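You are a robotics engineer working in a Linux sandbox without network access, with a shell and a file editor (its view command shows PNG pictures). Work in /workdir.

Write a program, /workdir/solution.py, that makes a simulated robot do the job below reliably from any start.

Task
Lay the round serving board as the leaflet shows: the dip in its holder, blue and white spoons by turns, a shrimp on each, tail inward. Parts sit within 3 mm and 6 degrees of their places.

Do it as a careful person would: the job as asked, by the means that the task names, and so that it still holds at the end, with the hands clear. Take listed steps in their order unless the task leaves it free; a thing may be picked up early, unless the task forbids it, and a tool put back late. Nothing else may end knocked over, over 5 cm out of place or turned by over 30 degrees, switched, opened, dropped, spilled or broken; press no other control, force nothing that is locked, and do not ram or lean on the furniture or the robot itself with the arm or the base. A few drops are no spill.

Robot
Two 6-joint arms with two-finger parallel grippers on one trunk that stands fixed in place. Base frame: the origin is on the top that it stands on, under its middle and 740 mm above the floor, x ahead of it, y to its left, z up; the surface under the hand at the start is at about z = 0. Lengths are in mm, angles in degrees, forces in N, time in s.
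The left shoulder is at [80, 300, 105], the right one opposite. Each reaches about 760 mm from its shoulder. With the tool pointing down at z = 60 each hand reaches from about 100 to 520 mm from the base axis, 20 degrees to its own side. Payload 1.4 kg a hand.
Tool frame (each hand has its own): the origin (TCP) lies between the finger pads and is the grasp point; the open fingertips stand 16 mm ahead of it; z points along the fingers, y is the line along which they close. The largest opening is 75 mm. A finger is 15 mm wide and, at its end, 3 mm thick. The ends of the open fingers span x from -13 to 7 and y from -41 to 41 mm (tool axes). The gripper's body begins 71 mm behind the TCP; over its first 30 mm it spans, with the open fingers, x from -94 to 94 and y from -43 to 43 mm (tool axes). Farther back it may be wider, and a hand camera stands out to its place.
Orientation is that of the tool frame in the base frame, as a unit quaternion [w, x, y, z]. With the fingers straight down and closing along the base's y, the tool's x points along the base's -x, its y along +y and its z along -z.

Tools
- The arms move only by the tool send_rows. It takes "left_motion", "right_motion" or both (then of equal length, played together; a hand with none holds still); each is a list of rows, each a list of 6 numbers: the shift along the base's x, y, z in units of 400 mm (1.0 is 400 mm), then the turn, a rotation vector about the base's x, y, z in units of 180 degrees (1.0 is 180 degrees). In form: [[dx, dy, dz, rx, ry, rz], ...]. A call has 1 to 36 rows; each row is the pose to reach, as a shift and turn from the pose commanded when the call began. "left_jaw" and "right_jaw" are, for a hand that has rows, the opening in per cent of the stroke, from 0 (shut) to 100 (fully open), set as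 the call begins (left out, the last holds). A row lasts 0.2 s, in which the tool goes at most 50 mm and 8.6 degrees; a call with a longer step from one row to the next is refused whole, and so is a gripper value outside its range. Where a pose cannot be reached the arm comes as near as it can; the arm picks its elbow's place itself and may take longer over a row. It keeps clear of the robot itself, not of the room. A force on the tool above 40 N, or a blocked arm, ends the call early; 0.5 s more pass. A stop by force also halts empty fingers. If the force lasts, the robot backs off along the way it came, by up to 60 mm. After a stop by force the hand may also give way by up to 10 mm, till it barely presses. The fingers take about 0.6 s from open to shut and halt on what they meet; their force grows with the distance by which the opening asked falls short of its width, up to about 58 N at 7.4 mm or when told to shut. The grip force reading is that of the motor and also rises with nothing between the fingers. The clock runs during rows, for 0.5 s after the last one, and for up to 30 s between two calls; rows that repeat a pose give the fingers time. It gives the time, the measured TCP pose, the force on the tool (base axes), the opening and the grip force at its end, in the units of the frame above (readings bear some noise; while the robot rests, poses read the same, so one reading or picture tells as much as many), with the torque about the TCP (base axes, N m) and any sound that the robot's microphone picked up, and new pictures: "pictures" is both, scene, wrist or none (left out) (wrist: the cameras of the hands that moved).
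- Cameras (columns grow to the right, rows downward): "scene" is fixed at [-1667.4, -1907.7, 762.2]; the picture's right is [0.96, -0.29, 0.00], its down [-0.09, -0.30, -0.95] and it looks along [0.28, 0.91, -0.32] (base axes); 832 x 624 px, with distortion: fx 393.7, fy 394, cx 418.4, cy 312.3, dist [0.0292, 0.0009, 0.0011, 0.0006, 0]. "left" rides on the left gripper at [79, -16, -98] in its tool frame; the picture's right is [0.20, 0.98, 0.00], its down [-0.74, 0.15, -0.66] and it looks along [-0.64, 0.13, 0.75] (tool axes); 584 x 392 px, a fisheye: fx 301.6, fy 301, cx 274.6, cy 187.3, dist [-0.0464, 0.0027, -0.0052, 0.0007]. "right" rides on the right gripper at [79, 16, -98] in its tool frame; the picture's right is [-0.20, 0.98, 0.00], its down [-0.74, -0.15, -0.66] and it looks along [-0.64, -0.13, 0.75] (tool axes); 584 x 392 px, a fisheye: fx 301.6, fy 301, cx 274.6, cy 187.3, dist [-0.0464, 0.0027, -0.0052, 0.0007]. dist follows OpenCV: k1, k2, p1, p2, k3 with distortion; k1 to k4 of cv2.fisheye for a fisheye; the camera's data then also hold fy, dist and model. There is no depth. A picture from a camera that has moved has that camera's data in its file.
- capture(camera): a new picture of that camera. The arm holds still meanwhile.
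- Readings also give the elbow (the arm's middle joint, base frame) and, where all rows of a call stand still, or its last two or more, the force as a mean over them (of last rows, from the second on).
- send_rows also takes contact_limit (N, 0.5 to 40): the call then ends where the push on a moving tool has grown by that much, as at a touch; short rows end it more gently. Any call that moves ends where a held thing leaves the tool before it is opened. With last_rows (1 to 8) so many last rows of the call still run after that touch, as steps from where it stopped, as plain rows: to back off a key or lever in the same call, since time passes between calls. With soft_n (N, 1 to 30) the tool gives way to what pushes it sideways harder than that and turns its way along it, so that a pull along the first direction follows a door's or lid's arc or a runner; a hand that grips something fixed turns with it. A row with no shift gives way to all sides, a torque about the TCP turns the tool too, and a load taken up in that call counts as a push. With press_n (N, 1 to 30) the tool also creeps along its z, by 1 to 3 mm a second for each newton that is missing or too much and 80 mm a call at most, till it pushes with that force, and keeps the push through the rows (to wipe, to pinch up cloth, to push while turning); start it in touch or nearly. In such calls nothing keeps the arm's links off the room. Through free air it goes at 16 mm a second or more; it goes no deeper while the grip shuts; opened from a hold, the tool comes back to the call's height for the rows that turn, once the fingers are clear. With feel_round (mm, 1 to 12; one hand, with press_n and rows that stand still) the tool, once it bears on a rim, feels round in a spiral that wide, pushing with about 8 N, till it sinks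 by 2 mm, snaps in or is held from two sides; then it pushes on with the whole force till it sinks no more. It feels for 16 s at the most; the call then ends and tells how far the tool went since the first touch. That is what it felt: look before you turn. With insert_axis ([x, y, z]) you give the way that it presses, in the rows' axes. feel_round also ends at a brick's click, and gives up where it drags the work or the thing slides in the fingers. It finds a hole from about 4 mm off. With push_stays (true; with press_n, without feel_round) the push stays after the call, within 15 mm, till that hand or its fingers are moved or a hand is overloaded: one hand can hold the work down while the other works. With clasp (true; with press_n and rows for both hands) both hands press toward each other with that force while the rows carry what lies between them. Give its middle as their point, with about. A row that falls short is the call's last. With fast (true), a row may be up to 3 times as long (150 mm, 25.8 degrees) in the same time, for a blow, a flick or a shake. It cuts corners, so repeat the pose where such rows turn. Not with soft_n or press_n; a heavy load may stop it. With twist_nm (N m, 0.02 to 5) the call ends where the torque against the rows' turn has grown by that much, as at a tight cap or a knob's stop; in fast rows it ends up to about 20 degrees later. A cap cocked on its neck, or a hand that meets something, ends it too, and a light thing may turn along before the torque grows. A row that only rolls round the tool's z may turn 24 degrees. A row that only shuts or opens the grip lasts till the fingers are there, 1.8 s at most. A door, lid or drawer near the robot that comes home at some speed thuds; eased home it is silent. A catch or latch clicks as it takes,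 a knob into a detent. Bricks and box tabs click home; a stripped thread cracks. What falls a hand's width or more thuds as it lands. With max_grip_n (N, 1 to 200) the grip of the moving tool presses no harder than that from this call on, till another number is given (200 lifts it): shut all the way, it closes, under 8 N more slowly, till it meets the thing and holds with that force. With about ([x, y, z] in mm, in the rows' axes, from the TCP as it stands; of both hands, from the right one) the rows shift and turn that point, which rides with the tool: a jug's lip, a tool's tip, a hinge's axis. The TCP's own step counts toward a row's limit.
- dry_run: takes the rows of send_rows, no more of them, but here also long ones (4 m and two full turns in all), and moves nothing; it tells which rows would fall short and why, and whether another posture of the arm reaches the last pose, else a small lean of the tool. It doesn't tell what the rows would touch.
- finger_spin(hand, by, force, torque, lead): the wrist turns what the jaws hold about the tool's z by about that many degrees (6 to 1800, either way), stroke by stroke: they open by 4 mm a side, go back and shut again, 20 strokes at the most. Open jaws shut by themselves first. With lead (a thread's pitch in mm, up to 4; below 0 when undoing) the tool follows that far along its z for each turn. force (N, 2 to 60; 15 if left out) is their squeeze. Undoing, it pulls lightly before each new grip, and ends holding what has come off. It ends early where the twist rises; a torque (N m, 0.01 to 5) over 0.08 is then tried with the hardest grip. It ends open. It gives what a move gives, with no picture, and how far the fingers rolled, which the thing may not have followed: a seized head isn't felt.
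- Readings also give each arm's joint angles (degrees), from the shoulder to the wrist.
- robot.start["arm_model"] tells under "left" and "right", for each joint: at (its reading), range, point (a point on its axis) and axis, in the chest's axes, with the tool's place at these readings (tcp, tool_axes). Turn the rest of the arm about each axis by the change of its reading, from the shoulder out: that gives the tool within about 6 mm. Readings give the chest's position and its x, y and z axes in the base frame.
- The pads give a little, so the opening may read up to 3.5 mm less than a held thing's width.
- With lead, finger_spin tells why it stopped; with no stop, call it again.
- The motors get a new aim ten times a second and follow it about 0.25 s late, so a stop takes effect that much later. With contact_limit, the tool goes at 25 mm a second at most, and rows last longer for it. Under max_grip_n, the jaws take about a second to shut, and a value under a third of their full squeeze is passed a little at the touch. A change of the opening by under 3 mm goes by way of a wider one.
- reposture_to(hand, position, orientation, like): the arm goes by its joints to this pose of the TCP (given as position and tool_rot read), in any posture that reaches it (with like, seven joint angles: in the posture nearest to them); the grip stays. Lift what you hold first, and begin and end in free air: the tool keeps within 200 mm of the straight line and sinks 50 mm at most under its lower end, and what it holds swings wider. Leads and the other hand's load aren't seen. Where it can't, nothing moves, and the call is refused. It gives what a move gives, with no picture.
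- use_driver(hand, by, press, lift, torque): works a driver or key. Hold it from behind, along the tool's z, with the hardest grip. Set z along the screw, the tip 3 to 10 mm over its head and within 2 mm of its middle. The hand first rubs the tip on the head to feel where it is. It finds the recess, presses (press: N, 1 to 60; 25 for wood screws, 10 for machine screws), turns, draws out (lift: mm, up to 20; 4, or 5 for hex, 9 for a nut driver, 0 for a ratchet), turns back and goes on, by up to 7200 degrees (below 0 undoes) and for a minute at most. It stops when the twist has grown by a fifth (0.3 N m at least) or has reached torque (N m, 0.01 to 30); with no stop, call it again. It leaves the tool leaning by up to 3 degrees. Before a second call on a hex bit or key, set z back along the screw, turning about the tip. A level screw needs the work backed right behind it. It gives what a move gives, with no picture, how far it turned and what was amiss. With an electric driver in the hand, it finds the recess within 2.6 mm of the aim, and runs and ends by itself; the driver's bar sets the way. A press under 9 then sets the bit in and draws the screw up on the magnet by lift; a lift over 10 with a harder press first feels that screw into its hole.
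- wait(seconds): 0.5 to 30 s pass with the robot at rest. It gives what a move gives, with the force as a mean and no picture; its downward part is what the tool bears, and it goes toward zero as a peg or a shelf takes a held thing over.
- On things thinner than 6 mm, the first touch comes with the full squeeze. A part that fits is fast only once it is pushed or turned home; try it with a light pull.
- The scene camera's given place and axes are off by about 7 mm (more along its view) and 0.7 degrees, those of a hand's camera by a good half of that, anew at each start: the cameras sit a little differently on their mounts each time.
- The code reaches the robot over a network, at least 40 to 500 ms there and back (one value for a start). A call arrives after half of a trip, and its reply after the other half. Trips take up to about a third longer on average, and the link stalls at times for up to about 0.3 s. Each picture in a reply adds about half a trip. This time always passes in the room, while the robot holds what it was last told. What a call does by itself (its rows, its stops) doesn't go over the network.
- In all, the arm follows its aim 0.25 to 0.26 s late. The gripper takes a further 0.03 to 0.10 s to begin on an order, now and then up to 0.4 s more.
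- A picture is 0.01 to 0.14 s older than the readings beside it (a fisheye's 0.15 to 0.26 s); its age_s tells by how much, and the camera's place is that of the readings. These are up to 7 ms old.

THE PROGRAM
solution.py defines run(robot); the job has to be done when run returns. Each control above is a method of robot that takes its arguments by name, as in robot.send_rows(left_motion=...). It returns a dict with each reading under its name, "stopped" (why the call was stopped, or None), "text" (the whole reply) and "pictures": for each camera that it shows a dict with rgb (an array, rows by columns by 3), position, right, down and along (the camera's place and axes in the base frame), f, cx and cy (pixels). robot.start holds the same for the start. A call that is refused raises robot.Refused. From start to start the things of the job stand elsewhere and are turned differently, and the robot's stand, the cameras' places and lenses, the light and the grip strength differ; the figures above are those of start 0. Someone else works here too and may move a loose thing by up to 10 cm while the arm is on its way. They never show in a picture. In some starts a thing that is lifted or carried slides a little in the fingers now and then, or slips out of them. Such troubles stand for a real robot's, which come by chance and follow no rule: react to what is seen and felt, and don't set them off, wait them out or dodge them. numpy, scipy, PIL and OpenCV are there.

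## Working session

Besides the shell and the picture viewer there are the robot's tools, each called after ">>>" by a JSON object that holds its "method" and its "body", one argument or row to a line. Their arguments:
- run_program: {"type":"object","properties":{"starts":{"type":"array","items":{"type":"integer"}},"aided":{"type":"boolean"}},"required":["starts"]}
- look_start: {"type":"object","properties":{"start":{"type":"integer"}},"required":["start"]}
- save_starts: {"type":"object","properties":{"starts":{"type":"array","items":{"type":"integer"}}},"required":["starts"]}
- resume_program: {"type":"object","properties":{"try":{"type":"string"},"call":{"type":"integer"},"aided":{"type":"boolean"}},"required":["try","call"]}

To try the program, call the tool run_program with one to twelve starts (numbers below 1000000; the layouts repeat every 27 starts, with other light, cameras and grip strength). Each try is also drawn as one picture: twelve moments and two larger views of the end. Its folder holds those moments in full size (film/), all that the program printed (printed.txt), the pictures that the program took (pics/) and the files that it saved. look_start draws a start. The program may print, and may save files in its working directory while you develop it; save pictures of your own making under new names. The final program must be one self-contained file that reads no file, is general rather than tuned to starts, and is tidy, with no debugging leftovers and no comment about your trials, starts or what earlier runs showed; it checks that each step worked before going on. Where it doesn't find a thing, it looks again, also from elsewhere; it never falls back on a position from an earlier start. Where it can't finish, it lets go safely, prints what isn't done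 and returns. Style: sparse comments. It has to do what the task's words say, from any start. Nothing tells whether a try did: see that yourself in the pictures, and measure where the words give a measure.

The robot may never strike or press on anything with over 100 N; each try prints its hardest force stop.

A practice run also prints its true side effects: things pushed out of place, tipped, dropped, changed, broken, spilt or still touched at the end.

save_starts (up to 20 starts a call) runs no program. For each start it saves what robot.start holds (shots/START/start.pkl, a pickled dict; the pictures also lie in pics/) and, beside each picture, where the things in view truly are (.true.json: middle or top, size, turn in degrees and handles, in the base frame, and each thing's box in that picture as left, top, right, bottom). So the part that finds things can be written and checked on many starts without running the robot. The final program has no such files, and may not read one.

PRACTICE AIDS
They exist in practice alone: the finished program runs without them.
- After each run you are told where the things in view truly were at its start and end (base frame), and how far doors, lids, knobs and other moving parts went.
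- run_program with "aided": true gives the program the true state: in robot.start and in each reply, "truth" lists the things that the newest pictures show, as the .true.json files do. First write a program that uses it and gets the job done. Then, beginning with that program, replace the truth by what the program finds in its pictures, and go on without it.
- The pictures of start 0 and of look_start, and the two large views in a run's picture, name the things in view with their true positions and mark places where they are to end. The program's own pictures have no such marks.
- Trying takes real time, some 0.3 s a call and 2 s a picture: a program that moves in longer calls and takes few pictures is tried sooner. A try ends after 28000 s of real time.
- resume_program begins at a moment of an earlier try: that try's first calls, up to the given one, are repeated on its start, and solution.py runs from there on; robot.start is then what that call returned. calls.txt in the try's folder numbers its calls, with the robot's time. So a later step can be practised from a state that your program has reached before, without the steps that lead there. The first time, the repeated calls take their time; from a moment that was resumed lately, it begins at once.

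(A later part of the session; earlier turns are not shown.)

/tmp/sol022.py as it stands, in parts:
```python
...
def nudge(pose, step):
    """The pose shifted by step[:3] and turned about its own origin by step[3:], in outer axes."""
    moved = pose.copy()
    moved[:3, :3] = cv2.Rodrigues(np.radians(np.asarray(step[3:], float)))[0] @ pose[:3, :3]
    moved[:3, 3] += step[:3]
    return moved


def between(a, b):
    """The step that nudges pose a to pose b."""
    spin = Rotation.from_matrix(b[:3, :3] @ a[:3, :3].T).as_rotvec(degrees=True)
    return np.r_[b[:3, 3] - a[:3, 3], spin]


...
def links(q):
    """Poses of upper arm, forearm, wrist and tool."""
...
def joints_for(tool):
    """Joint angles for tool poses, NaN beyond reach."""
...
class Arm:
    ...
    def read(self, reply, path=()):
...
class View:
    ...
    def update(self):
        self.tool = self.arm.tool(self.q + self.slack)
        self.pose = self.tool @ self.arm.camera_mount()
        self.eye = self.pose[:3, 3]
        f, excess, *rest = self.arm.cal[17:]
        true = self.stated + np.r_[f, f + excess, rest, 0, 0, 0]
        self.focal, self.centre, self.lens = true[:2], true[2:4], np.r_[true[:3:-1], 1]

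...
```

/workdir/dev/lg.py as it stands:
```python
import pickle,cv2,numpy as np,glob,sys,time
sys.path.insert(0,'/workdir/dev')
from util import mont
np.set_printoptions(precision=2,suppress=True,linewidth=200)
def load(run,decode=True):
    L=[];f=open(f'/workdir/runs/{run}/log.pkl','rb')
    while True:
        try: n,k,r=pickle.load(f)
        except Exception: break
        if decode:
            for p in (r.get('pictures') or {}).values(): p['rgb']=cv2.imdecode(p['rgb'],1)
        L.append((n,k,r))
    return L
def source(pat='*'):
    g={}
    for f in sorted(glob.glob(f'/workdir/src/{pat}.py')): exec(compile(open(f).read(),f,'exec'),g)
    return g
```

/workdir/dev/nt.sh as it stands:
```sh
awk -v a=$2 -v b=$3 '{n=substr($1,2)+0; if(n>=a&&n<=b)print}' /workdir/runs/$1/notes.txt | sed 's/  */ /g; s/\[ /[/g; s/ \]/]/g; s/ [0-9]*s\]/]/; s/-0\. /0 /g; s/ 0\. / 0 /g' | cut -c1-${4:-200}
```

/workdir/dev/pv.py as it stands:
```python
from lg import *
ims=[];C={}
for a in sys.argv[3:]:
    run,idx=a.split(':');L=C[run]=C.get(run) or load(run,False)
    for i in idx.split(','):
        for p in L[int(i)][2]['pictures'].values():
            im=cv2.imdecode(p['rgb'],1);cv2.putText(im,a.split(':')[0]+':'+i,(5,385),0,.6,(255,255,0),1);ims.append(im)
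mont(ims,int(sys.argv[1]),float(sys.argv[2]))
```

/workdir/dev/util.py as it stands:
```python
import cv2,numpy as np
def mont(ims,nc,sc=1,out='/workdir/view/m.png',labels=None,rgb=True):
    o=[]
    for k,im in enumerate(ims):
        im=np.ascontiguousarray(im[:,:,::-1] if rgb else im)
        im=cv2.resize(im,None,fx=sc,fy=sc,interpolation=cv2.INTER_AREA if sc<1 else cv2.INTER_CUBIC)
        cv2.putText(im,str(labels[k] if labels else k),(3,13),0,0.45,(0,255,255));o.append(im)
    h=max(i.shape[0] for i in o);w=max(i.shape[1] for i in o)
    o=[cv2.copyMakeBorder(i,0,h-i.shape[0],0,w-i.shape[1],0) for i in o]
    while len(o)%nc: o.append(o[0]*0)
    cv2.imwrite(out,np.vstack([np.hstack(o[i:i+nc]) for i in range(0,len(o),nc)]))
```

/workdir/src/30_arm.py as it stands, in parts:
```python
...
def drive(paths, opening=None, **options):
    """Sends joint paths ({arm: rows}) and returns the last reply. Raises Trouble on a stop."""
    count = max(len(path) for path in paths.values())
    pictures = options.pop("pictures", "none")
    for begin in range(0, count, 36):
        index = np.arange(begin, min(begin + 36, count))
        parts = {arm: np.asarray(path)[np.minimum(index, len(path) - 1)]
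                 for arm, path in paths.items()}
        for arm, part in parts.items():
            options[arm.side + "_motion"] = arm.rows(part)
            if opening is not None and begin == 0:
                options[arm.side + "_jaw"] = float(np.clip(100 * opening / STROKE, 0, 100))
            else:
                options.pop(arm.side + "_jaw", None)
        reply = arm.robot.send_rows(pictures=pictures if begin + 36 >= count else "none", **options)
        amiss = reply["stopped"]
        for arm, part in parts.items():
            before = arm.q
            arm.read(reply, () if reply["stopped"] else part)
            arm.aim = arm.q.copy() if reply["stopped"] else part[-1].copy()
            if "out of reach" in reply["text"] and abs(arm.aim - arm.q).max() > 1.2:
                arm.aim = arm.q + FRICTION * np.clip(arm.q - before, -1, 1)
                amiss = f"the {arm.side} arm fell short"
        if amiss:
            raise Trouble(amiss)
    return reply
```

```bash
cd /workdir/dev; cat > a.py <<'E'
from lg import *
G=source('[1-8]0*');globals().update(G)
import os
run=sys.argv[1];L=load(run,False)
for side in('left',):
    class R: start=L[0][2]
    arm=Arm(R,side);P=links(arm.aim)[3];stop=0;D=[]
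    for i in range(1,len(L)):
        n,k,r=L[i]
        if side+'_motion' not in k: continue
        rows=[nudge(P,np.array(x)*np.repeat([400,180],3)) for x in k[side+'_motion']];P=rows[-1];arm.read(r)
        if r['stopped']: P=links(arm.q)[3];stop+=1
        if 'out of reach' in r['text']: stop+=100
        c=joints_for(P);D.append(np.r_[i,between(P,links(arm.q)[3]),arm.q-c])
        if 400<i<440: print(i,len(rows),c.round(),D[-1][1:].round(1))
    D=np.array(D)
    for a in range(0,len(D),30): print(D[a,0],np.median(D[a:a+30,1:],0).round(1))
E
python a.py 022_start52 | sed 's/  */ /g' | cut -c1-200
```

```text
401 3 [-36. 16. 13. 59. -2. 29.] [ 1. 3.6 1.6 -0. -0. 0.5 0.6 -0.3 0.1 0.3 -0. 0.1]
402 1 [-36. 16. 13. 59. -2. 29.] [ 1. 3.6 1.5 0. -0. 0.5 0.6 -0.3 0.1 0.3 0. 0.1]
403 3 [-36. 18. 13. 58. -1. 29.] [ 1.6 0.5 4.4 -0.7 -0.3 0.1 0.4 -0.7 -0.3 0.3 -0.4 0.3]
404 1 [-36. 18. 13. 58. -1. 29.] [ 1.6 0.5 4.3 -0.7 -0.3 0.1 0.4 -0.6 -0.3 0.3 -0.4 0.3]
405 3 [-36. 18. 13. 58. -2. 29.] [ 1. 1.3 2.3 -0.3 0.1 0.1 0.4 -0.2 -0.3 0.4 -0.3 0.3]
406 1 [-36. 18. 13. 58. -2. 29.] [ 1.1 1.3 2.3 -0.3 0.1 0.1 0.4 -0.2 -0.3 0.4 -0.3 0.3]
407 2 [-36. 18. 13. 58. -2. 29.] [ 0.9 1.3 1.9 -0.3 0.2 0.1 0.4 -0.2 -0.3 0.4 -0.3 0.3]
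408 2 [-36. 18. 13. 58. -2. 29.] [ 1.1 1.2 1.8 -0.3 0.1 0.1 0.4 -0.2 -0.3 0.3 -0.3 0.3]
409 8 [-35. 16. 2. 71. -2. 29.] [ 0.3 1.5 -0.5 0.4 0.7 0.1 0.3 0.6 -0.6 0.8 -0.1 0.2]
410 1 [-35. 16. 2. 71. -2. 29.] [ 0.7 1.7 -0.6 0.4 0.6 0.2 0.3 0.6 -0.6 0.7 -0.1 0.2]
411 15 [ 27. 52. -49. 78. 16. 110.] [ 4.2 0.6 -1.3 -0.4 -0.1 0.4 -0.1 2.5 -4.5 2.2 -0.3 -0.5]
412 1 [ 27. 52. -49. 78. 16. 110.] [ 4.1 0.4 -1.6 -0.4 -0. 0.4 -0.1 2.5 -4.5 2.3 -0.3 -0.5]
413 6 [ 28. 61. -58. 78. 16. 110.] [20.1 11.3 -2.8 2.2 -3.9 0.3 0. 4.2 -6.4 -2.2 0.2 -0.3]
414 1 [ 28. 61. -58. 78. 16. 110.] [19.3 11.1 -4.3 2.1 -3.7 0.3 0. 4.2 -6.1 -2.2 0.2 -0.3]
415 3 [ 28. 64. -63. 78. 16. 109.] [ 11.2 8.1 -27. 1.3 -0.6 0. -0. 3.4 0.2 -4.7 0.9 0.1]
416 1 [ 28. 64. -63. 78. 16. 109.] [ 11.2 8.2 -26.9 1.3 -0.6 0. -0. 3.4 0.2 -4.7 0.9 0.1]
417 8 [ 28. 69. -65. 74. 17. 110.] [ 0. 0. 0. 0. 0. 0. 0. -0. 0. 0. 0. 0.]
418 5 [ 31. 45. -40. 59. 9. 97.] [-0.5 -4.4 -7.8 -0.9 1.7 -0.4 -0.4 1.1 -0.9 1.7 0.1 0. ]
419 1 [ 31. 45. -40. 59. 9. 97.] [ 1.7 -2.6 -9.7 -0.7 1.5 -0.4 -0.3 1.6 -1.2 1.2 0.1 0.1]
420 25 [ 48. 47. -46. 62. -5. -71.] [ 0.8 -3.8 5.6 0.8 0.5 -0.2 -0.6 -0.7 -0.1 0.5 1. 0. ]
421 1 [ 48. 47. -46. 62. -5. -71.] [ 0.6 -3.5 5.5 0.8 0.5 -0.2 -0.6 -0.7 -0.1 0.5 0.9 0. ]
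422 7 [ 74. 35. -25. 68. -16. -66.] [ 2.6 -0.8 -2.2 -0.6 1.1 0.2 -0.7 0.8 -1.1 1. 1. -0.7]
423 1 [ 74. 35. -25. 68. -16. -66.] [ 2.7 -0.9 -2. -0.6 1. 0.2 -0.7 0.7 -1.1 1. 1. -0.7]
424 27 [ 49. 24. -6. 43. 9. 107.] [-1.5 -0.1 -3.6 -1.1 -0.1 0.5 0.3 0.5 -0.6 0.9 -0.7 -0.6]
425 1 [ 49. 24. -6. 43. 9. 107.] [-1.4 -0.1 -3.2 -1.1 -0.1 0.4 0.3 0.5 -0.6 0.9 -0.7 -0.5]
426 10 [ 1. 8. 17. 41. 24. 98.] [-1.9 -0.9 -0.8 -0.9 0.5 -0.1 0.2 -0.1 -0.3 1. -0.9 -0.2]
427 1 [ 1. 8. 17. 41. 24. 98.] [-1.9 -0.9 -0.9 -0.9 0.6 -0.1 0.2 -0.1 -0.3 1. -0.9 -0.1]
428 16 [ 17. 42. -41. 83. -13. 12.] [-0.9 -2.1 7.4 1. -0.8 -0.3 -0.5 -1.5 0.7 -0.3 0.8 -0.2]
429 1 [ 17. 42. -41. 83. -13. 12.] [-1. -2.1 7.3 1. -0.8 -0.3 -0.5 -1.5 0.7 -0.3 0.8 -0.2]
430 13 [56. 26. -6. 50. 30. 79.] [ 2.1 -2.7 -2. -0.8 -0.6 -0.2 -0.2 -0. -0. 0.6 -0.9 -0.3]
431 1 [56. 26. -6. 50. 30. 79.] [ 2.1 -2.7 -2.2 -0.8 -0.6 -0.2 -0.2 -0. -0. 0.6 -0.9 -0.3]
432 27 [ 96. 28. -17. 71. -22. -77.] [ 1. -3.2 -1.1 -0.4 1. -0.4 -0.5 -0.3 0.3 0.4 1.1 0.1]
433 1 [ 96. 28. -17. 71. -22. -77.] [ 1. -3.4 -0.9 -0.4 1. -0.4 -0.4 -0.4 0.3 0.4 1.1 0.1]
434 22 [ 4. 18. -0. 81. -7. -11.] [ 1.9 -0.9 0.4 0. -0.1 0.9 -0. 0.2 -0.3 -0.1 -0.1 -0.9]
435 1 [ 4. 18. -0. 81. -7. -11.] [ 1.5 -1. 0.6 0. -0.1 0.7 -0.1 0.1 -0.3 0. -0.1 -0.8]
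436 17 [-39. -14. 31. 58. 28. 64.] [-0. -2.9 1. -0.5 0.6 0.2 -0.2 0.6 -1.1 0.8 -0.6 -0.6]
437 1 [-39. -14. 31. 58. 28. 64.] [-0.1 -2.9 1. -0.6 0.5 0.3 -0.2 0.6 -1.1 0.8 -0.6 -0.7]
438 14 [80. -2. 19. 71. 8. 89.] [-1.3 -2.7 3.3 0.3 0. 0.1 0.1 -0.9 0.1 0.5 0.1 0.1]
439 1 [80. -2. 19. 71. 8. 89.] [-1.3 -2.7 3.3 0.3 0. 0.1 0.1 -0.9 0.1 0.5 0.1 0.1]
1.0 [-0.6 -0.2 -0.4 -0.2 0.2 0. -0. -0.1 0.1 -0.1 -0.3 0. ]
49.0 [-1.4 1.5 0.1 0.4 0.2 -0.1 0.3 -0.2 0.3 0.1 0.4 0.4]
79.0 [-0.7 -0.6 -1.3 0.3 0.4 -0.2 -0.2 0.4 0.1 -0. 0.2 0.1]
109.0 [ 1.9 1.3 -0.9 -0.2 0.2 0.2 0. 0.4 -0.3 -0. -0.1 -0.2]
139.0 [ 2.4 3.1 -1.9 -0. 0.1 0.3 0.6 0. -0. -0.4 -0. 0.3]
169.0 [ 2.1 4.9 -2.8 0.7 0.2 0.4 0.6 0.5 0.1 -0.4 0.3 0.2]
199.0 [ 1.7 3.4 -0.7 -0. -0.1 0.4 0.5 0.5 -0.2 -0.2 -0.1 -0.1]
229.0 [ 2.1 3.3 -1.1 0.4 -0.1 0.3 0.5 0.6 -0.2 -0.7 0.2 0.2]
259.0 [ 3.1 3.7 1.1 0.5 -0.5 0.4 0.6 0.2 -0.5 -0.5 0.3 0.1]
289.0 [ 2.5 2.2 -0.4 -0.2 -0.1 0.3 0.2 0.6 -0.6 0.1 -0.3 -0.1]
319.0 [ 2.8 2.4 -0.7 0.1 -0. 0.3 0.8 0.1 -0. -0.1 0.2 0.5]
349.0 [ 2.8 2.7 -0.1 -0.2 -0.1 0.1 0. 0.7 -0.6 -0. -0.2 -0.2]
379.0 [ 2.2 2.5 -0.2 -0.1 -0.1 0.2 0.2 0.5 -0.5 0.3 -0.3 0.1]
409.0 [ 0.9 -0.9 -1. -0.4 0. 0.1 -0.1 0.5 -0.3 0.6 0. -0.2]
439.0 [ 0.2 -1.7 2. 0.1 0.4 0.1 -0. -0. -1. 0.7 0.3 -0.2]
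524.0 [-0.3 -3.1 5.2 -0.2 -0.1 -0.4 -0.4 -0.2 -0.5 0.4 -0.1 -0.1]
```

```bash
cd /workdir; for d in runs/01[5-9]* runs/02[0-2]*; do [ -f $d/notes.txt ] && echo "$(basename $d) n=$(grep -c ' set ' $d/notes.txt) $(grep TROUBLE $d/notes.txt | sed 's/ [0-9]*s\] TROUBLE [A-Za-z]*(.//; s/stopped in row [0-9]* ([a-z]* hand): //; s/; the commanded.*//' | cut -c1-48 | uniq -f1 | head -7 | tr '\n' '|')"; done
```

```text
015_start0 n=0 
015_start10 n=0 
015_start31 n=0 
015_start38 n=0 
016_start3 n=7 [508 749s] TROUBLE the held thing left the tool|[510 752s] TROUBLE the dip is not in the fingers|[539 834s] TROUBLE a dip is not to be seen|
016_start7 n=1 [47 134s] TROUBLE the holder is not where it was|[84 210s] TROUBLE the right arm has no clear way|
016_start8 n=17 
017_start0 n=11 [147 310s] TROUBLE the blue spoon is not where i|[223 437s] TROUBLE the held thing left the tool|[226 444s] TROUBLE the white spoon is not in the|[420 875s] TROUBLE the shrimp is not where it wa|
017_start3 n=13 [408 695s] TROUBLE the shrimp is not where it wa|[417 732s] TROUBLE the shrimp is not where it wa|[428 776s] TROUBLE the shrimp is not where it wa|[509 949s] TROUBLE the shrimp is not where it wa|
017_start7 n=10 [202 431s] TROUBLE the blue spoon is not where i|[394 801s] TROUBLE no hand can take the shrimp|
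017_start8 n=7 [51 161s] TROUBLE the holder is not where it was|[252 527s] TROUBLE the white spoon is not where |[265 571s] TROUBLE the white spoon is not where |[277 614s] TROUBLE the white spoon is not where |
019_start0 n=0 
019_start10 n=0 
019_start3 n=0 
019_start7 n=0 
020_start0 n=2 [99 230s] TROUBLE the dip has slid in the finger|[142 299s] TROUBLE the dip is not where it was|[176 402s] TROUBLE a dip is not to be seen|[205 499s] TROUBLE a dip is not to be seen|[234 589s] TROUBLE a dip is not to be seen|[270 712s] TROUBLE a dip is not to be seen|
020_start12 n=7 [307 552s] TROUBLE the fingers do not get to the|[339 646s] TROUBLE a blue spoon is not to be see|[370 747s] TROUBLE a blue spoon is not to be see|[400 844s] TROUBLE a blue spoon is not to be see|[404 858s] TROUBLE no hand can take the blue spo|
020_start3 n=12 [339 615s] TROUBLE the held thing left the tool|[340 617s] TROUBLE the white spoon is not in the|[518 901s] TROUBLE the fingers do not get to the|[526 934s] TROUBLE the shrimp is not where it wa|[534 957s] TROUBLE the shrimp is not where it wa|[542 980s] TROUBLE the shrimp is not where it wa|
020_start5 n=11 [117 282s] TROUBLE the right arm has no clear wa|[118 294s] TROUBLE the right arm has no clear wa|[345 655s] TROUBLE the white spoon has slid in t|[602 1355s] TROUBLE the white spoon is not where|[734 1710s] TROUBLE a white spoon is not to be s|[754 1785s] TROUBLE a white spoon is not to be s|
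020_start7 n=18 [127 303s] TROUBLE the blue spoon is not where i|[540 1114s] TROUBLE the white spoon has slid in |[631 1294s] TROUBLE the white spoon has slid in |[636 1306s] TROUBLE the white spoon has slid in |[666 1367s] TROUBLE the white spoon has slid in |[677 1389s] TROUBLE the white spoon has slid in |
020_start8 n=7 [152 333s] TROUBLE the blue spoon is not where i|[287 608s] TROUBLE the white spoon has slid in t|[290 614s] TROUBLE the right arm is too short|[293 630s] TROUBLE the right arm is too short|[295 635s] TROUBLE the right arm is too short|[297 640s] TROUBLE the right arm is too short|
021_start16 n=14 
021_start18 n=4 [209the blue spoon has slid in the fingers')|[270the blue spoon does not go into its place')|[745the blue spoon has slid in the fingers')|[825the blue spoon does not go into its place')|[1022the blue spoon has slid in the fingers')|[1140the blue spoon does not go into its place')|
021_start20 n=17 [533the shrimp is not in the fingers')|
021_start23 n=14 [114the blue spoon is not where it was')|
021_start24 n=14 [154the held thing left the tool|[155the blue spoon is not in the fingers')|[186the left arm fell short')|[484the shrimp is not where it was')|
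021_start25 n=15 
021_start26 n=19 [77the left arm is too short')|[175the blue spoon is not where it was')|[256the blue spoon does not go into its place')|[836the fingers do not get to the shrimp')|[847the shrimp is not where it was')|
021_start4 n=14 [184the held thing left the tool|[185the blue spoon is not in the fingers')|
022_start13 n=14 
022_start14 n=20 [88the dip is not where it was')|[309the board is not as it was')|[643the shrimp is not in the fingers')|[698the shrimp is not where it was')|
022_start19 n=14 [180the blue spoon is not where it was')|[237the held thing left the tool|[238the white spoon is not in the fingers')|
022_start21 n=4 [150the left arm fell short')|
022_start45 n=14 
022_start52 n=7 [114the held thing left the tool|[115the holder is not in the fingers')|[347the white spoon is not where it was')|[532no hand can take the white spoon')|
022_start61 n=15 
022_start65 n=14 [213the blue spoon has slid in the fingers')|
```

```bash
cd /workdir; sh dev/nt.sh 022_start14 255 330 170 | grep -v "gauge\|locate" | cut -c1-170 | head -80
```

```text
[255] board 0.22 0.89 [] [1.3 -0.1 -0.2 -0.3 -0.1 0.1] | err [-0.3 0.1 -0.5] yaw -0.5 true tilt 1 z [25.0, 60.0]
[255] miss [0. -0.3 -7.7 -0.1 -0.6 -0.5]
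[257] board 0.13 0.92 [] [1.3 -0.2 -0.5 -0.3 -0.1 0.1] | err [-0.2 0.6 -1.] yaw -1.1 true tilt 0 z [17.0, 51.0]
[257] miss [0 -0.2 0.5 -0.1 -1.4 0.1]
[261] set 0.93 [0.8 0 -0.1 0.1 0.2 -0.2] | err [0.2 0.6 -0.2] yaw -1.2 true tilt 0 z [17.0, 51.0]
[261] plan white spoon [396.1 195. 0.1] seat 1 [4.6 inf]
[261] fetch left [180. 0 -24.] [-12.2 21.5 12.2 57.7 -24.1 90.4]
[266] miss 25 [-0.4 -1. 0.5 0.2 -0.1 -0.1]
[268] miss 0 [-0.3 -1.5 0.7 0 -0.3 -0.2]
[270] closed 42.9 0.83 [-1.3 -0.2 0.9 0 0 0.3] est-true [0.3 -1.2 0.] yaw 0.6 tilt 0.3/0 z [0.0, 34.0]
[272] deliver 1 [324. -156.7 17.] [-57.9 49.1 -36.5 56.6 -13.9 29.9]
[274] board 0.33 0.93 [] [-0.7 0 -0.6 -0.3 0.1 -0.1] | err [0.3 -0.9 -0.] yaw -0.2 true tilt 1 z [79.0, 115.0]
[276] board 0.0 0.0 [] [-0.4 0.6 -0.8 -0.2 0 -0.1] | err [-0.1 -0.6 1.3] yaw 0.2 true tilt 0 z [25.0, 60.0]
[276] miss [-0.5 -0.9 -9.2 0 -0.3 -0.2]
[278] board 0.0 0.0 [] [-0.4 0.6 -0.8 -0.2 0 -0.1] | err [-0.2 -0.1 0.2] yaw 0.1 true tilt 0 z [24.0, 59.0]
[278] miss [-0.3 -0.5 -8.2 0 -0.3 -0.1]
[280] board 0.0 0.0 [] [-0.4 0.6 -0.8 -0.2 0 -0.1] | err [0.1 -0.6 -0.2] yaw 0.1 true tilt 0 z [19.0, 54.0]
[280] miss [-0.6 0 -2.8 -0.1 -0.4 -0.1]
[282] board 0.0 0.0 [] [-0.4 0.6 -0.8 -0.2 0 -0.1] | err [0.1 -0.6 -0.3] yaw 0.1 true tilt 0 z [19.0, 54.0]
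[282] miss [-0.6 0 -2.7 -0.1 -0.4 -0.1]
[286] set 0.96 [0 0 -0.1 0.1 0 -0.2] | err [-0.3 -0.6 -0.] yaw -0.2 true tilt 0 z [17.0, 51.0]
[296] inspect board 0.96 [-0.1 0 0 0 0. -0.]
[296] inspect holder 0 0.9 0.91 free 0.08 1.73 fault 0.08 [-0.3 0.2 -0.] | err [-0.3 0.1 0.] yaw 0.0 true tilt 0 z [17.0, 45.0]
[296] inspect dip 0 0.99 0.99 free -0.53 0.36 fault 0.15 [0.6 0.1 -0.] | err [-0.6 0.4 -0.5] yaw 0.0 true tilt 0 z [28.0, 69.0]
[296] inspect blue spoon 0 0.93 0.9 free -0.6 1.48 fault 0.34 [-0.1 0.8 0.2] | err [0.1 0.6 0.] yaw 0.2 true tilt 0 z [17.0, 51.0]
[296] inspect blue spoon 4 0.95 0.95 free 0.21 1.55 fault 0.17 [-0.1 -0.4 0.7] | err [0.6 0.6 0.] yaw -0.3 true tilt 0 z [17.0, 51.0]
[296] inspect blue spoon 2 0.91 0.94 free -0.36 1.3 fault 0.3 [0.2 0.9 -0.3] | err [-0.8 0 0.] yaw -0.3 true tilt 0 z [17.0, 51.0]
[296] inspect white spoon 3 0.96 0.97 free -0.35 0.66 fault 0.71 [1.5 -1.1 0.2] | err [-0.4 0.3 0.] yaw -0.8 true tilt 0 z [17.0, 51.0]
[296] inspect white spoon 5 0.89 0.9 free -0.92 0.84 fault 0.39 [0.7 0.6 0.2] | err [0.3 0.7 0.] yaw -0.8 true tilt 0 z [17.0, 51.0]
[296] inspect white spoon 1 0.95 0.96 free -1.03 0.84 fault 0.22 [0.4 -0.3 -0.3] | err [-0.2 -0.2 0.] yaw -0.3 true tilt 0 z [17.0, 51.0]
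[296] plan shrimp [316.2 -436.5 13.6] seat 4 [inf 1.3]
[296] fetch right [180. 0 8.] [-41.3 10.2 28.7 52.8 7.2 83.7]
[301] miss 25 [0.3 -1.2 0.8 0.1 -0.2 -0.2]
[303] miss 0 [-0.4 -0.5 1. 0 -0.2 -0.2]
[305] closed 25.7 0.84 [-0.7 0.1 1. -0.4 0.1 -0.2] est-true [0.4 -2.9 -0.3] yaw -0.2 tilt 0.2/1 z [0.0, 29.0]
[307] deliver 4 [318.9 -352.7 40.5] [2.6 0.8 33. 57.1 -8.1 -82.8]
[309] board 0.17 0.68 [(0.6, 0.07)] [0.1 0.2 0.1 0.3 0 -0.] | err [-0.5 0.7 -0.3] yaw -0.5 true tilt 1 z [85.0, 115.0]
[309] TROUBLE Trouble('the board is not as it was')
[309] put back
[322] inspect board 0.92 [-0.3 -0.1 0 0 0. 0.1]
[322] inspect holder 0 0.9 0.85 free 0.21 1.25 fault 0.08 [-0.3 0.2 -0.] | err [-0.3 0 0.] yaw 0.0 true tilt 0 z [17.0, 45.0]
[322] inspect dip 0 0.99 0.99 free -0.54 0.45 fault 0.18 [0.7 0 0.] | err [-0.4 0.4 -0.5] yaw 0.0 true tilt 0 z [28.0, 69.0]
[322] inspect blue spoon 0 0.94 0.93 free -0.47 1.22 fault 0.37 [-0.3 0.9 0.1] | err [-0.1 0.6 0.] yaw 0.1 true tilt 0 z [17.0, 51.0]
[322] inspect blue spoon 4 0.04 0.03 free 0.25 0.1 fault 0.17 [0.1 -0.4 0.7] | err [11.6 -0.6 -1.] yaw 49.7 true tilt 33 z [-6.0, 77.0]
[322] inspect blue spoon 2 0.87 0.9 free -0.33 2.38 fault 0.32 [-0.2 0.9 -0.1] | err [-0.6 -0.2 0.] yaw -0.1 true tilt 0 z [17.0, 51.0]
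[322] inspect white spoon 3 0.98 0.98 free -0.44 0.22 fault 0.64 [1.5 -0.9 0.4] | err [-0.2 0.1 0.] yaw -0.6 true tilt 0 z [17.0, 51.0]
[322] inspect white spoon 5 0.9 0.9 free -1.12 1.18 fault 0.4 [0.9 0.5 0.2] | err [0.3 0.5 0.] yaw -0.8 true tilt 0 z [17.0, 51.0]
[322] inspect white spoon 1 0.94 0.95 free -0.25 0.79 fault 0.15 [0.2 -0.2 -0.3] | err [-0.4 -0.3 0.] yaw -0.3 true tilt 0 z [17.0, 51.0]
[330] plan blue spoon [323.5 -353.3 26.6] seat 4 [inf inf]
[330] fetch right [14. 9. -0.] [-35.9 11.7 27.2 64.2 21.4 89.7]
```

```bash
cd /workdir/dev; cat > a.py <<'E'
from lg import *
L=load('022_start14',False)
for i in range(294,311):
    n,k,r=L[i]
    print(i,len(k.get('right_motion',[])),r['right_position'],r['right_ft_force'],r['right_gripper_width'],[ (t['name'][:6],t['centre'],t['yaw'],t['tilt']) for t in r.get('truth') or [] if ('blue t' in t['name'] or 'shri' in t['name']) and t['centre'][1]<-330] if r.get('pictures') else '')
E
python a.py | cut -c1-330; python pv.py 3 1 022_start14:299,301,303,305,307,309
```

```text
294 1 [328.2, -209.8, 123.5] [0.8, 1.8, 0.1] 74.8 [('baked ', [307.0, -447.0, 14.0], 59.0, 0), ('baked ', [218.0, -661.0, 18.0], -92.0, 0), ('blue t', [315.0, -378.0, 34.0], -91.0, 0), ('baked ', [271.0, -588.0, 18.0], 179.0, 0), ('baked ', [274.0, -658.0, 18.0], -85.0, 0), ('baked ', [421.0, -590.0, 14.0], 101.0, 0), ('baked ',
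295 4 [265.5, -228.2, 115.6] [1.7, 1.2, 1.0] 74.8 
296 1 [265.5, -228.2, 115.6] [0.7, 0.7, 1.0] 74.8 [('baked ', [307.0, -447.0, 14.0], 59.0, 0), ('baked ', [218.0, -661.0, 18.0], -92.0, 0), ('blue t', [315.0, -378.0, 34.0], -91.0, 0), ('baked ', [271.0, -588.0, 18.0], 179.0, 0), ('baked ', [274.0, -658.0, 18.0], -85.0, 0), ('baked ', [421.0, -590.0, 14.0], 101.0, 0), ('baked ',
297 36 [305.0, -427.5, 87.9] [-0.9, 1.6, -1.2] 40.7 
298 1 [313.4, -435.2, 82.2] [-2.7, 2.8, -0.6] 40.7 
299 1 [313.9, -435.4, 82.4] [-1.1, 1.1, -0.6] 40.7 [('baked ', [307.0, -447.0, 14.0], 59.0, 0), ('baked ', [218.0, -661.0, 18.0], -92.0, 0), ('blue t', [315.0, -378.0, 34.0], -91.0, 0), ('baked ', [271.0, -588.0, 18.0], 179.0, 0), ('baked ', [274.0, -658.0, 18.0], -85.0, 0), ('baked ', [421.0, -590.0, 14.0], 101.0, 0), ('baked '
300 6 [315.6, -438.5, 48.7] [0.3, 0.2, 0.1] 40.7 
301 1 [315.6, -438.5, 48.7] [0.1, 0.7, -1.1] 40.7 [('baked ', [307.0, -447.0, 14.0], 59.0, 0), ('baked ', [218.0, -661.0, 18.0], -92.0, 0), ('blue t', [315.0, -378.0, 34.0], -91.0, 0), ('baked ', [271.0, -588.0, 18.0], 179.0, 0), ('baked ', [274.0, -658.0, 18.0], -85.0, 0), ('baked ', [421.0, -590.0, 14.0], 101.0, 0), ('baked ',
302 5 [316.1, -439.0, 23.7] [0.2, -0.1, 0.6] 40.7 
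303 1 [316.1, -439.1, 23.7] [-0.6, 0.4, -0.3] 40.7 [('baked ', [307.0, -447.0, 14.0], 59.0, 0), ('baked ', [218.0, -661.0, 18.0], -92.0, 0), ('blue t', [315.0, -378.0, 34.0], -91.0, 0), ('baked ', [271.0, -588.0, 18.0], 179.0, 0), ('baked ', [274.0, -658.0, 18.0], -85.0, 0), ('baked ', [421.0, -590.0, 14.0], 101.0, 0), ('baked '
304 2 [316.0, -439.0, 23.7] [0.0, 0.0, -0.1] 25.7 
305 1 [316.0, -439.0, 23.7] [0.4, 0.5, 0.7] 25.7 [('baked ', [307.0, -447.0, 15.0], 59.0, 1), ('baked ', [218.0, -661.0, 18.0], -92.0, 0), ('blue t', [315.0, -378.0, 34.0], -91.0, 0), ('baked ', [271.0, -588.0, 18.0], 179.0, 0), ('baked ', [274.0, -658.0, 18.0], -85.0, 0), ('baked ', [421.0, -590.0, 14.0], 101.0, 0), ('baked ', 
306 8 [316.5, -437.7, 82.5] [-0.8, 0.2, -0.8] 25.7 
307 1 [316.5, -437.3, 82.5] [0.1, 0.1, -0.7] 25.7 [('baked ', [306.0, -447.0, 73.0], 59.0, 0), ('baked ', [218.0, -661.0, 18.0], -92.0, 0), ('blue t', [314.0, -371.0, 52.0], -91.0, 24), ('baked ', [271.0, -588.0, 18.0], 179.0, 0), ('baked ', [274.0, -658.0, 18.0], -85.0, 0), ('baked ', [421.0, -590.0, 14.0], 101.0, 0), ('baked '
308 36 [314.8, -355.8, 108.7] [1.4, 0.3, 1.1] 25.7 
309 1 [314.7, -355.8, 108.6] [1.9, 0.1, 1.0] 25.7 [('baked ', [317.0, -340.0, 100.0], -92.0, 1), ('baked ', [218.0, -661.0, 18.0], -92.0, 0), ('blue t', [304.0, -377.0, 35.0], -141.0, 33), ('baked ', [271.0, -588.0, 18.0], 179.0, 0), ('baked ', [274.0, -658.0, 18.0], -85.0, 0), ('baked ', [421.0, -590.0, 14.0], 101.0, 0), ('bake
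310 36 [317.4, -437.6, 88.0] [1.8, -0.1, 1.3] 25.7 
```

View /workdir/view/m.png

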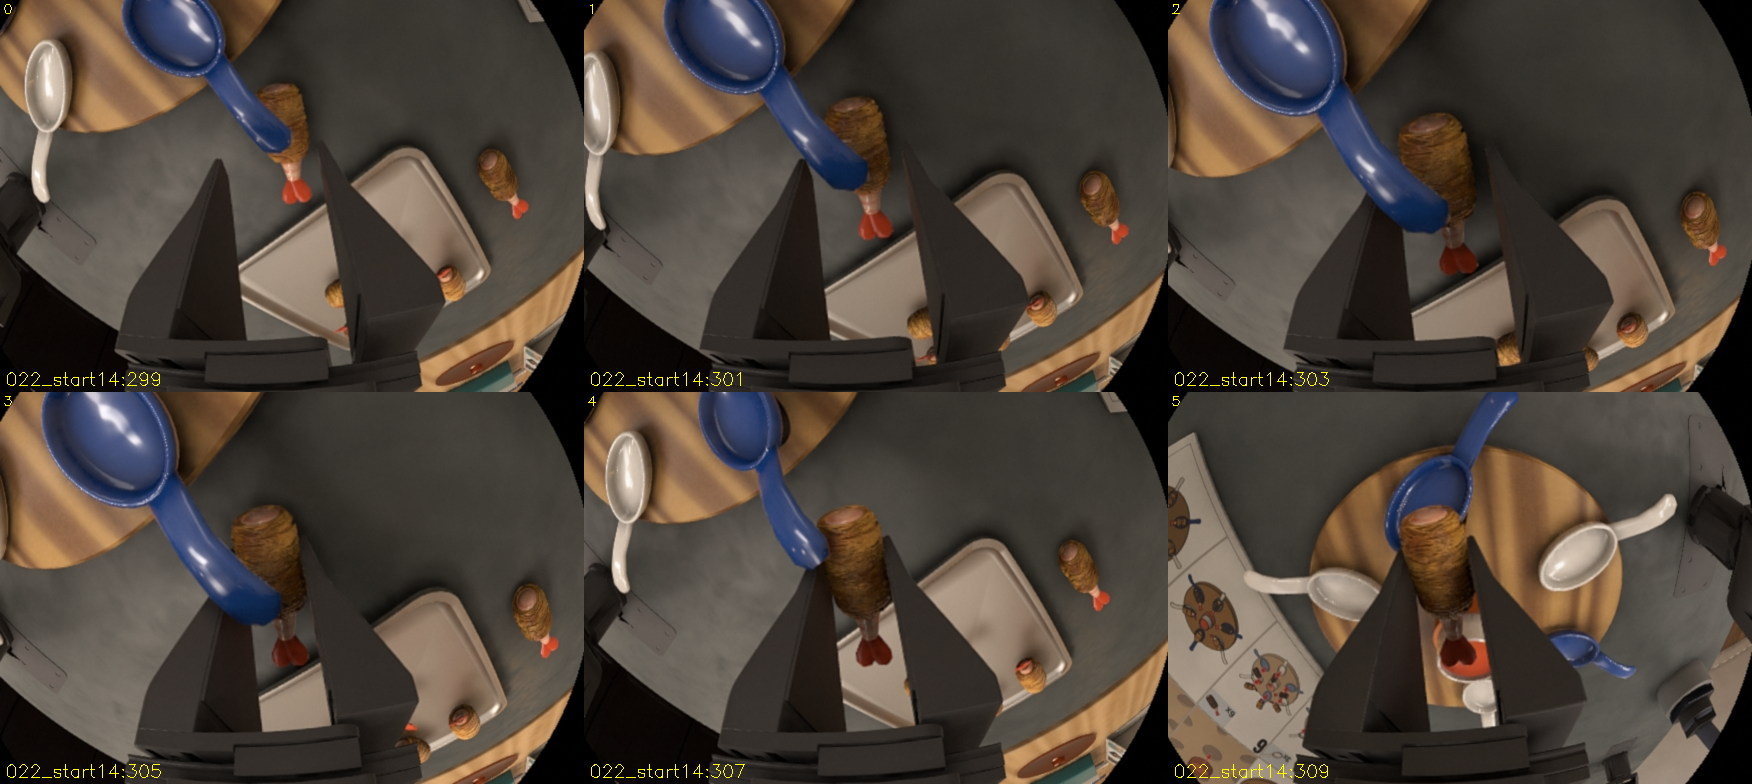

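```bash
cd /workdir; sh dev/nt.sh 022_start14 330 800 150 | grep  "plan\|fetch\|closed\| set \|TROUBLE\|inspect shrimp 4\|deliver\|jam\|fault 1" | cut -c1-170 | head -80
```

```text
[330] plan blue spoon [323.5 -353.3 26.6] seat 4 [inf inf]
[330] fetch right [14. 9. -0.] [-35.9 11.7 27.2 64.2 21.4 89.7]
[338] closed 41.8 0.95 [-0.2 -1. -0.3 -1.7 -2.2 4.6] est-true [-0.3 1.5 -1.2] yaw 0.4 tilt 30.6/32 z [-5.0, 76.0]
[340] deliver 4 [318.6 -352.6 17.] [-24.6 -2.3 37.3 47. 7. 61.4]
[352] set 0.88 [1.3 0.4 0 0. 0.1 0.4] | err [0 0 0.] yaw -0.6 true tilt 0 z [17.0, 51.0]
[360] plan shrimp [260.1 -589.1 17.1] seat 3 [inf 1.5]
[360] fetch right [180. 0 -0.] [-50.3 26. 4.3 59.8 -0.9 -46.2]
[370] closed 25.7 0.94 [-0.2 0.1 0.7 -0.8 0.4 0.2] est-true [-3.9 1. -0.4] yaw -0.1 tilt 0.7/0 z [4.0, 33.0]
[372] deliver 3 [235.6 -301.4 40.5] [5.2 -10.3 41.1 59.9 -0.7 -19.8]
[384] set 0.83 [-2. -0.2 -0.1 0.1 0.1 -0.1] | err [0.7 0.6 -0.1] yaw -0.1 true tilt 0 z [27.0, 56.0]
[384] plan shrimp [335.8 -670.2 17.4] seat 5 [inf 1.8]
[384] fetch right [0 0 -16.] [-52.8 39.7 -18.1 55.7 -11. 40.6]
[394] closed 25.5 0.76 [-0.7 0.1 0.9 -0.9 0.5 -0.1] est-true [0.8 4.2 0.6] yaw 0.3 tilt 0.7/0 z [4.0, 33.0]
[396] deliver 5 [405.3 -305.9 40.5] [-0.9 12. 18. 45.7 -7.6 32.8]
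[406] set 0.89 [0.7 0 0 0.1 0 -0.2] | err [-0.2 -0.1 0.] yaw -0.2 true tilt 0 z [27.0, 56.0]
[406] plan shrimp [421.3 -577.7 13.5] seat 2 [inf 1.7]
[406] fetch right [180. 0 -0.] [-41. 54.6 -42.6 78.3 -0.8 41.8]
[416] closed 26.0 0.89 [-0.5 0 -0.8 -0.1 0.3 -0.3] est-true [-1.7 -4.1 0.4] yaw -0.3 tilt 0.6/0 z [0.0, 29.0]
[418] deliver 2 [238.2 -203.4 40.5] [18.8 -7.3 38.3 59.9 0.6 53.2]
[430] set 0.85 [-0.8 -0.1 -0.1 0 0. 0.2] | err [0.3 -0.9 -0.1] yaw 0.2 true tilt 0 z [27.0, 56.0]
[430] plan shrimp [277.4 -672.4 18.] seat 0 [inf 1.4]
[430] fetch right [0 0 -8.] [-60.7 39.1 -17.7 61. -4.2 25.6]
[440] closed 25.7 0.82 [0.9 0.2 1.4 0.4 -0.5 0.3] est-true [1.7 4.4 0.8] yaw 0.6 tilt 0.3/0 z [4.0, 33.0]
[442] deliver 0 [407.9 -207.9 40.5] [15.3 22.5 4.1 56.5 1.6 -9.6]
[452] set 0.93 [-0.1 1.1 0 0 0 -0.4] | err [0.1 0.5 0.] yaw -0.4 true tilt 0 z [27.0, 56.0]
[452] plan shrimp [219.2 -675.1 18.2] seat 1 [inf 1.4]
[452] fetch right [0 0 -8.] [-68. 33.4 -8.6 57.5 -4.3 25.9]
[464] closed 25.7 0.76 [0.3 0.1 1.1 0 0. -0.1] est-true [1.2 4.3 0.8] yaw 0.4 tilt 0.3/0 z [4.0, 33.0]
[466] deliver 1 [324.3 -156.7 40.5] [30.8 9. 21.1 56. 7.4 -54.3]
[478] set 0.91 [0.1 0.2 0 -0.1 0 -0.4] | err [-0.7 -0.4 -0.] yaw -0.4 true tilt 0 z [27.0, 56.0]
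[478] plan shrimp [337.4 -448.3 15.9] seat 4 [inf inf]
[478] fetch right [-166. 9. 8.] [-41.4 11.7 26.2 47.5 10.1 68.]
[488] closed 25.3 0.38 [0 0.3 0.9 50.8 3.4 7.9] est-true [0.1 -1.5 3.5] yaw -3.4 tilt 50.7/108 z [-5.0, 31.0]
[499] plan shrimp [337.4 -449.6 13.6] seat 4 [inf 2.3]
[499] fetch right [0 0 16.] [-43.4 22.3 15.4 59.5 13.7 67.4]
[511] closed 26.2 0.41 [0.2 -0.2 -0.7 16.4 0 -1.3] est-true [-25.1 0.9 1.] yaw 179.1 tilt 15.3/108 z [-5.0, 31.0]
[513] deliver None [72.7 -469.9 13.5] [-56.2 -6.3 50. 52.6 -23.3 -24.6]
[522] plan shrimp [73.1 -469.7 13.5] seat 4 [inf 1.2]
[522] fetch right [0 0 -0.] [-74.9 -12.9 48.7 54. -1.2 -45.8]
[532] closed 26.0 0.38 [0.6 -0.3 0.4 -14.5 -0.4 -0.3] est-true [-22.3 -1.6 1.8] yaw 179.7 tilt 14.7/106 z [-4.0, 30.0]
[534] deliver 4 [319.2 -352.6 40.5] [-23.9 -8.9 41.7 44.4 5.4 71.1]
[546] set 0.47 [-1.2 -0.4 0 0 0.1 5.8] | err [-3.6 26.1 -0.9] yaw 176.8 true tilt 69 z [19.0, 66.0]
[554] inspect blue spoon 4 0.51 0.83 free 4.33 12.6 fault 1.4 [-5.9 1.4 1.6] | err [1. -0.5 -0.3] yaw 0.0 true tilt 12 z [4.0, 61.0]
[554] inspect shrimp 3 0.91 0.92 free 0.13 0.53 fault 1.04 [2.3 -0.6 -0.4] | err [0.4 0.1 0.] yaw -0.4 true tilt 0 z [27.0, 56.0]
[554] inspect shrimp 4 0.47 0.53 free 3.27 11.06 fault 1.4 [2. -1. 8.3] | err [-4. 24.1 4.7] yaw 178.9 true tilt 69 z [19.0, 66.0]
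[554] plan blue spoon [320. -346.4 21.3] seat 4 [inf 2.1]
[554] fetch right [0 0 8.] [-31.1 10.6 27.8 59.2 18.6 60.6]
[563] closed 42.7 0.63 [0.1 0.1 1. -0.1 0.1 -0.1] est-true [1.3 2.8 0.1] yaw 0.1 tilt 12.5/12 z [4.0, 61.0]
[565] deliver 4 [318.4 -352.3 17.] [-24.9 7. 28.9 57.7 6.9 69.6]
[577] set 0.76 [-1.1 -0.3 0 0 0 0.7] | err [0.9 0.2 0.] yaw -0.3 true tilt 0 z [17.0, 51.0]
[586] plan shrimp [317.4 -354.3 43.8] seat 4 [inf 1.2]
[586] fetch right [0 0 -0.] [-25.7 9.3 23.3 63.5 8.2 60.7]
[594] closed 25.5 0.3 [1.2 -0.1 0 1.4 0.1 -2.] est-true [-24.3 0.6 5.4] yaw 178.1 tilt 10.3/72 z [23.0, 60.0]
[596] deliver 4 [318.8 -352.7 40.5] [-19.7 4.7 26.8 60.5 -0.9 73.]
[622] set 0.45 [-1.3 0 0 0 -0.1 7.4] | err [-5.3 28.4 -1.] yaw 176.4 true tilt 56 z [22.0, 61.0]
[630] inspect blue spoon 4 0.79 0.78 free -0.65 0.98 fault 1.14 [-0.8 1.3 3.5] | err [0.6 0.3 0.] yaw -0.5 true tilt 0 z [17.0, 51.0]
[630] inspect shrimp 4 0.45 0.49 free -0.05 9.0 fault 1.4 [3. -0.6 9.8] | err [-5.1 25.3 -0.2] yaw 178.6 true tilt 56 z [22.0, 61.0]
[630] plan shrimp [317.8 -355.4 40.5] seat 4 [inf 1.1]
[630] fetch right [0 0 -0.] [-22.3 6.3 25.6 60.4 2.6 62.8]
[639] closed 31.0 0.43 [0.2 2.1 -0.3 -8.8 -0.1 -2.4] est-true [-24.1 1.8 -1.4] yaw 178.6 tilt 9.7/71 z [26.0, 61.0]
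[641] deliver 4 [318.5 -352.3 40.5] [-22.5 -4.6 36.6 50.3 3. 69.9]
[643] TROUBLE Astray('the shrimp is not in the fingers')
[647] plan shrimp [232.5 -301.6 40.5] seat 3 [inf 1.2]
[647] fetch right [180. 0 -0.] [4.5 -11.1 41.5 60.2 0.1 -20.4]
[655] closed 25.7 0.68 [0.4 0 -0.5 -1. 0.1 0.3] est-true [-2.2 1.8 0.3] yaw 0.0 tilt 1.0/0 z [27.0, 56.0]
[657] deliver 3 [235. -301.1 40.5] [5.5 -10.8 41.2 59.9 -0.9 -19.5]
[669] set 0.81 [-0.3 -0.2 0 0.1 0.1 -0.2] | err [0.3 -0.4 -0.] yaw -0.2 true tilt 0 z [27.0, 56.0]
[669] plan shrimp [359.4 -356.7 36.] seat 4 [inf 5.9]
[669] fetch right [0. 14. -0.] [-2.2 22.9 7.2 74.7 -1.5 -83.6]
[679] closed 24.6 0.47 [0.2 -0.9 -0.3 -83. 1.6 -3.3] est-true [-1.9 -2.3 0.5] yaw -1.6 tilt 83.5/110 z [18.0, 53.0]
[690] plan shrimp [323.3 -351.6 43.3] seat 4 [inf 2.2]
[690] fetch right [180. 0 -16.] [-9.6 0.6 29.3 58.9 -16.1 86.3]
[698] TROUBLE Astray('the shrimp is not where it was')
[703] plan shrimp [319.3 -354.2 42.8] seat 4 [inf 1.7]
[703] fetch right [0 0 -8.] [-14.5 0.8 29.2 60.8 16.8 -87.6]
[719] closed 24.9 0.3 [-0.6 1.3 0.1 -39.2 1.3 -3.4] est-true [0.4 -0.8 -5.] yaw -3.5 tilt 39.1/129 z [22.0, 69.0]
[721] deliver 4 [318.5 -352.3 40.5] [-25.4 -33.5 67.4 16.6 7. 71.]
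[735] set 0.71 [1.8 1.9 -0.1 0.1 0.1 -1.7] | err [-0.1 -1.6 -1.1] yaw -1.7 true tilt 102 z [23.0, 61.0]
[743] inspect shrimp 4 0.67 0.71 free 1.05 25.49 fault 1.4 [-3.2 1. 1.1] | err [-0.9 -0.3 1.1] yaw 0.1 true tilt 102 z [23.0, 61.0]
[743] plan shrimp [319.9 -348.9 41.5] seat 4 [inf 1.1]
```

```bash
cd /workdir/dev; cat n2.py; cat n1.py | head -50; grep -n "make room" -A7 ../runs/022_start45/notes.txt | sed 's/  */ /g' | cut -c1-170 | head -30
```

```text
from sv import *
import re
D=[(('foot',)+t+(0,),T,x) for t,T,x in pickle.load(open('/workdir/runs/023_start21/dry.pkl','rb'))]+pickle.load(open('/workdir/runs/024_start21/dry.pkl','rb'))
r=R();r.start=pickle.load(open('/workdir/shots/21/start.pkl','rb'));r.Refused=Exception;S=Job(r);a=S.arms[0];a.cal=a.cal*0;a.bias=lambda q,c=None:0
E=[]
for tag,T,t in D:
    if t.startswith('REF'): continue
    m=re.search(r'\(row (\d+): ([^;]*); short by ([\d.]+) mm and ([\d.]+)',t)
    if m and 'body' not in m[2]: print(tag,m[2]);continue
    q=joints_for(T);n=np.argmin(np.r_[joint_room(q)>0,False]);q=q[:n]
    k=int(m[1])-1-min(float(m[3]),5)/5 if m else None
    if k is not None and k<0: continue
    E.append((tag,q,k,a.balls(q,tag[1])))
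def edge(room):
    i=np.argmin(np.r_[room>1.5,False])
    return i if i in(0,len(room)) else i-1+(room[i-1]-1.5)/(room[i-1]-room[i])
def errors(f,kind):
    """mm by which the model is optimistic"""
    return np.array([5*(edge(f(b,q))-(len(q) if k is None else k)) for tag,q,k,b in E if tag[0]==kind])
def rep(n,e): print(n,len(e),np.percentile(e,[0,5,25,50,75,95,100]).round())
def B_(X,P=a.foot): return apply(P,X[:,:3]),X[:,3]
if __name__=='__main__':
    rep('foot now',errors(lambda b,q:np.minimum(gap(joined(b[1:]),B_(FOOT)),gap(b[3],b[0]))*1.5-4,'foot'))
    rep('pole now',errors(lambda b,q:gap(joined(b[1:]),B_(POLE,np.eye(4)))*1.5-4,'pole'))
    from scipy.optimize import minimize
    def foot(x): return np.vstack([beads((0,-x[0],x[1],x[2]),(0,x[0],x[1],x[2]),5),beads((0,0,-60,x[3]),(0,0,x[5],x[4]),3)])
    def ef(x): return errors(lambda b,q:np.minimum(gap(b[3],B_(foot(x))),UP[id(q)]-x[6])*1.5-4,'foot')
    UP={id(q):gap(b[3],b[0]) for tag,q,k,b in E}
    def loss(e): return np.mean(np.maximum(e,0)*12+np.maximum(-e,0))
    x0=np.array([50,-90,60,65,55,0,0.]);o=minimize(lambda x:loss(ef(x)),x0,method='Nelder-Mead',options=dict(maxfev=350,initial_simplex=x0+np.eye(8,7,-1)*12));print(o.x,o.fun);rep('foot fit',ef(o.x))
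    def pole(x): return np.vstack([beads((0,0,0,x[0]),(0,0,x[3],x[1]),4),beads((0,0,55,x[2]),(0,0,90,x[4]),3),beads((0,0,105,x[5]),(-150,0,555,x[5]),30)])
    def ep(x): return errors(lambda b,q:gap(joined(b[1:]),B_(pole(x),np.eye(4)))*1.5-4,'pole')
    x0=np.array([75,75,60,36,50,30.]);o=minimize(lambda x:loss(ep(x)),x0,method='Nelder-Mead',options=dict(maxfev=250,initial_simplex=x0+np.eye(7,6,-1)*12));print(o.x,o.fun);rep('pole fit',ep(o.x))
from sv import *
import re
D=pickle.load(open('/workdir/runs/023_start21/dry.pkl','rb'))
r=R();r.start=pickle.load(open('/workdir/shots/21/start.pkl','rb'));r.Refused=Exception;S=Job(r);a=S.arms[0];a.cal=a.cal*0;a.bias=lambda q,c=None:0
B=[]
for tag,T,t in D:
    m=re.search(r'\(row (\d+): ([^;]*); short by ([\d.]+) mm and ([\d.]+)',t)
    if not m: B.append((tag,None,None,'none'));continue
    k=int(m[1])-1;rr=230-5*k+float(m[3]);q=joints_for(shift(*unit(T[k][:3,3]*(1,1,0))*float(m[3]))@T[k]);B.append((tag,rr,q,m[2][-4:]+m[4]))
if __name__=='__main__':
  for tag,rr,q,w in B:
    if q is None: print(tag,w);continue
    if tag[2]==45 and tag[1]==0 or tag[3]<0 and tag[:2]!=(64,0) or tag[2]==90 and tag[:2]!=(64,0): continue
    up,fo,wr,ha=a.balls(q,tag[0])
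    print(*tag,'r %.0f'%rr,'up %.0f foot %.0f'%(gap(ha,up),gap(ha,(apply(a.base(),FOOT[:,:3]),FOOT[:,3]))),w.replace('body0.0',''),end=' | ' if tag[4]!=20 and tag[:2]==(64,0) else '\n')
19:[46 109s] make room 35.86 [ 19.3 -23. 0. ] [ -2.7 -2. 37.8 53.7 0.3 -27.8] [inf inf 0.5 0.4 0.4 0.4] est-true [-6.6 -0.7 -1.1] yaw 0.2 tilt 0.1/0 z [0.0, 23.0]
20-[49 153s] down [-1.4 -1. -5.7 0.2 -0. -0. ]
21-[49 153s] left 47.92 [-1.4 -1. -5.7 0.2 -0. -0. ]
22-[50 155s] left 20.65 [-15.3 22.9 -5.8 -3. -3.1 0.2]
23-[51 157s] left 6.63 [-23.3 34.4 -6.1 -1.8 -3.1 0.2]
24-[52 158s] left -0.66 [-27.7 40.3 -6.1 -1.6 -3.1 0.4]
25-[63 190s] room 81.4 [306.8 255.2 0. ] -57.61 est-true [-3.2 -6.5 -1.1] yaw 0.4 tilt 0.0/0 z [0.0, 23.0]
26-[63 190s] plan holder [522. 553.3 -0. ] seat 0 [2.7 inf]
```

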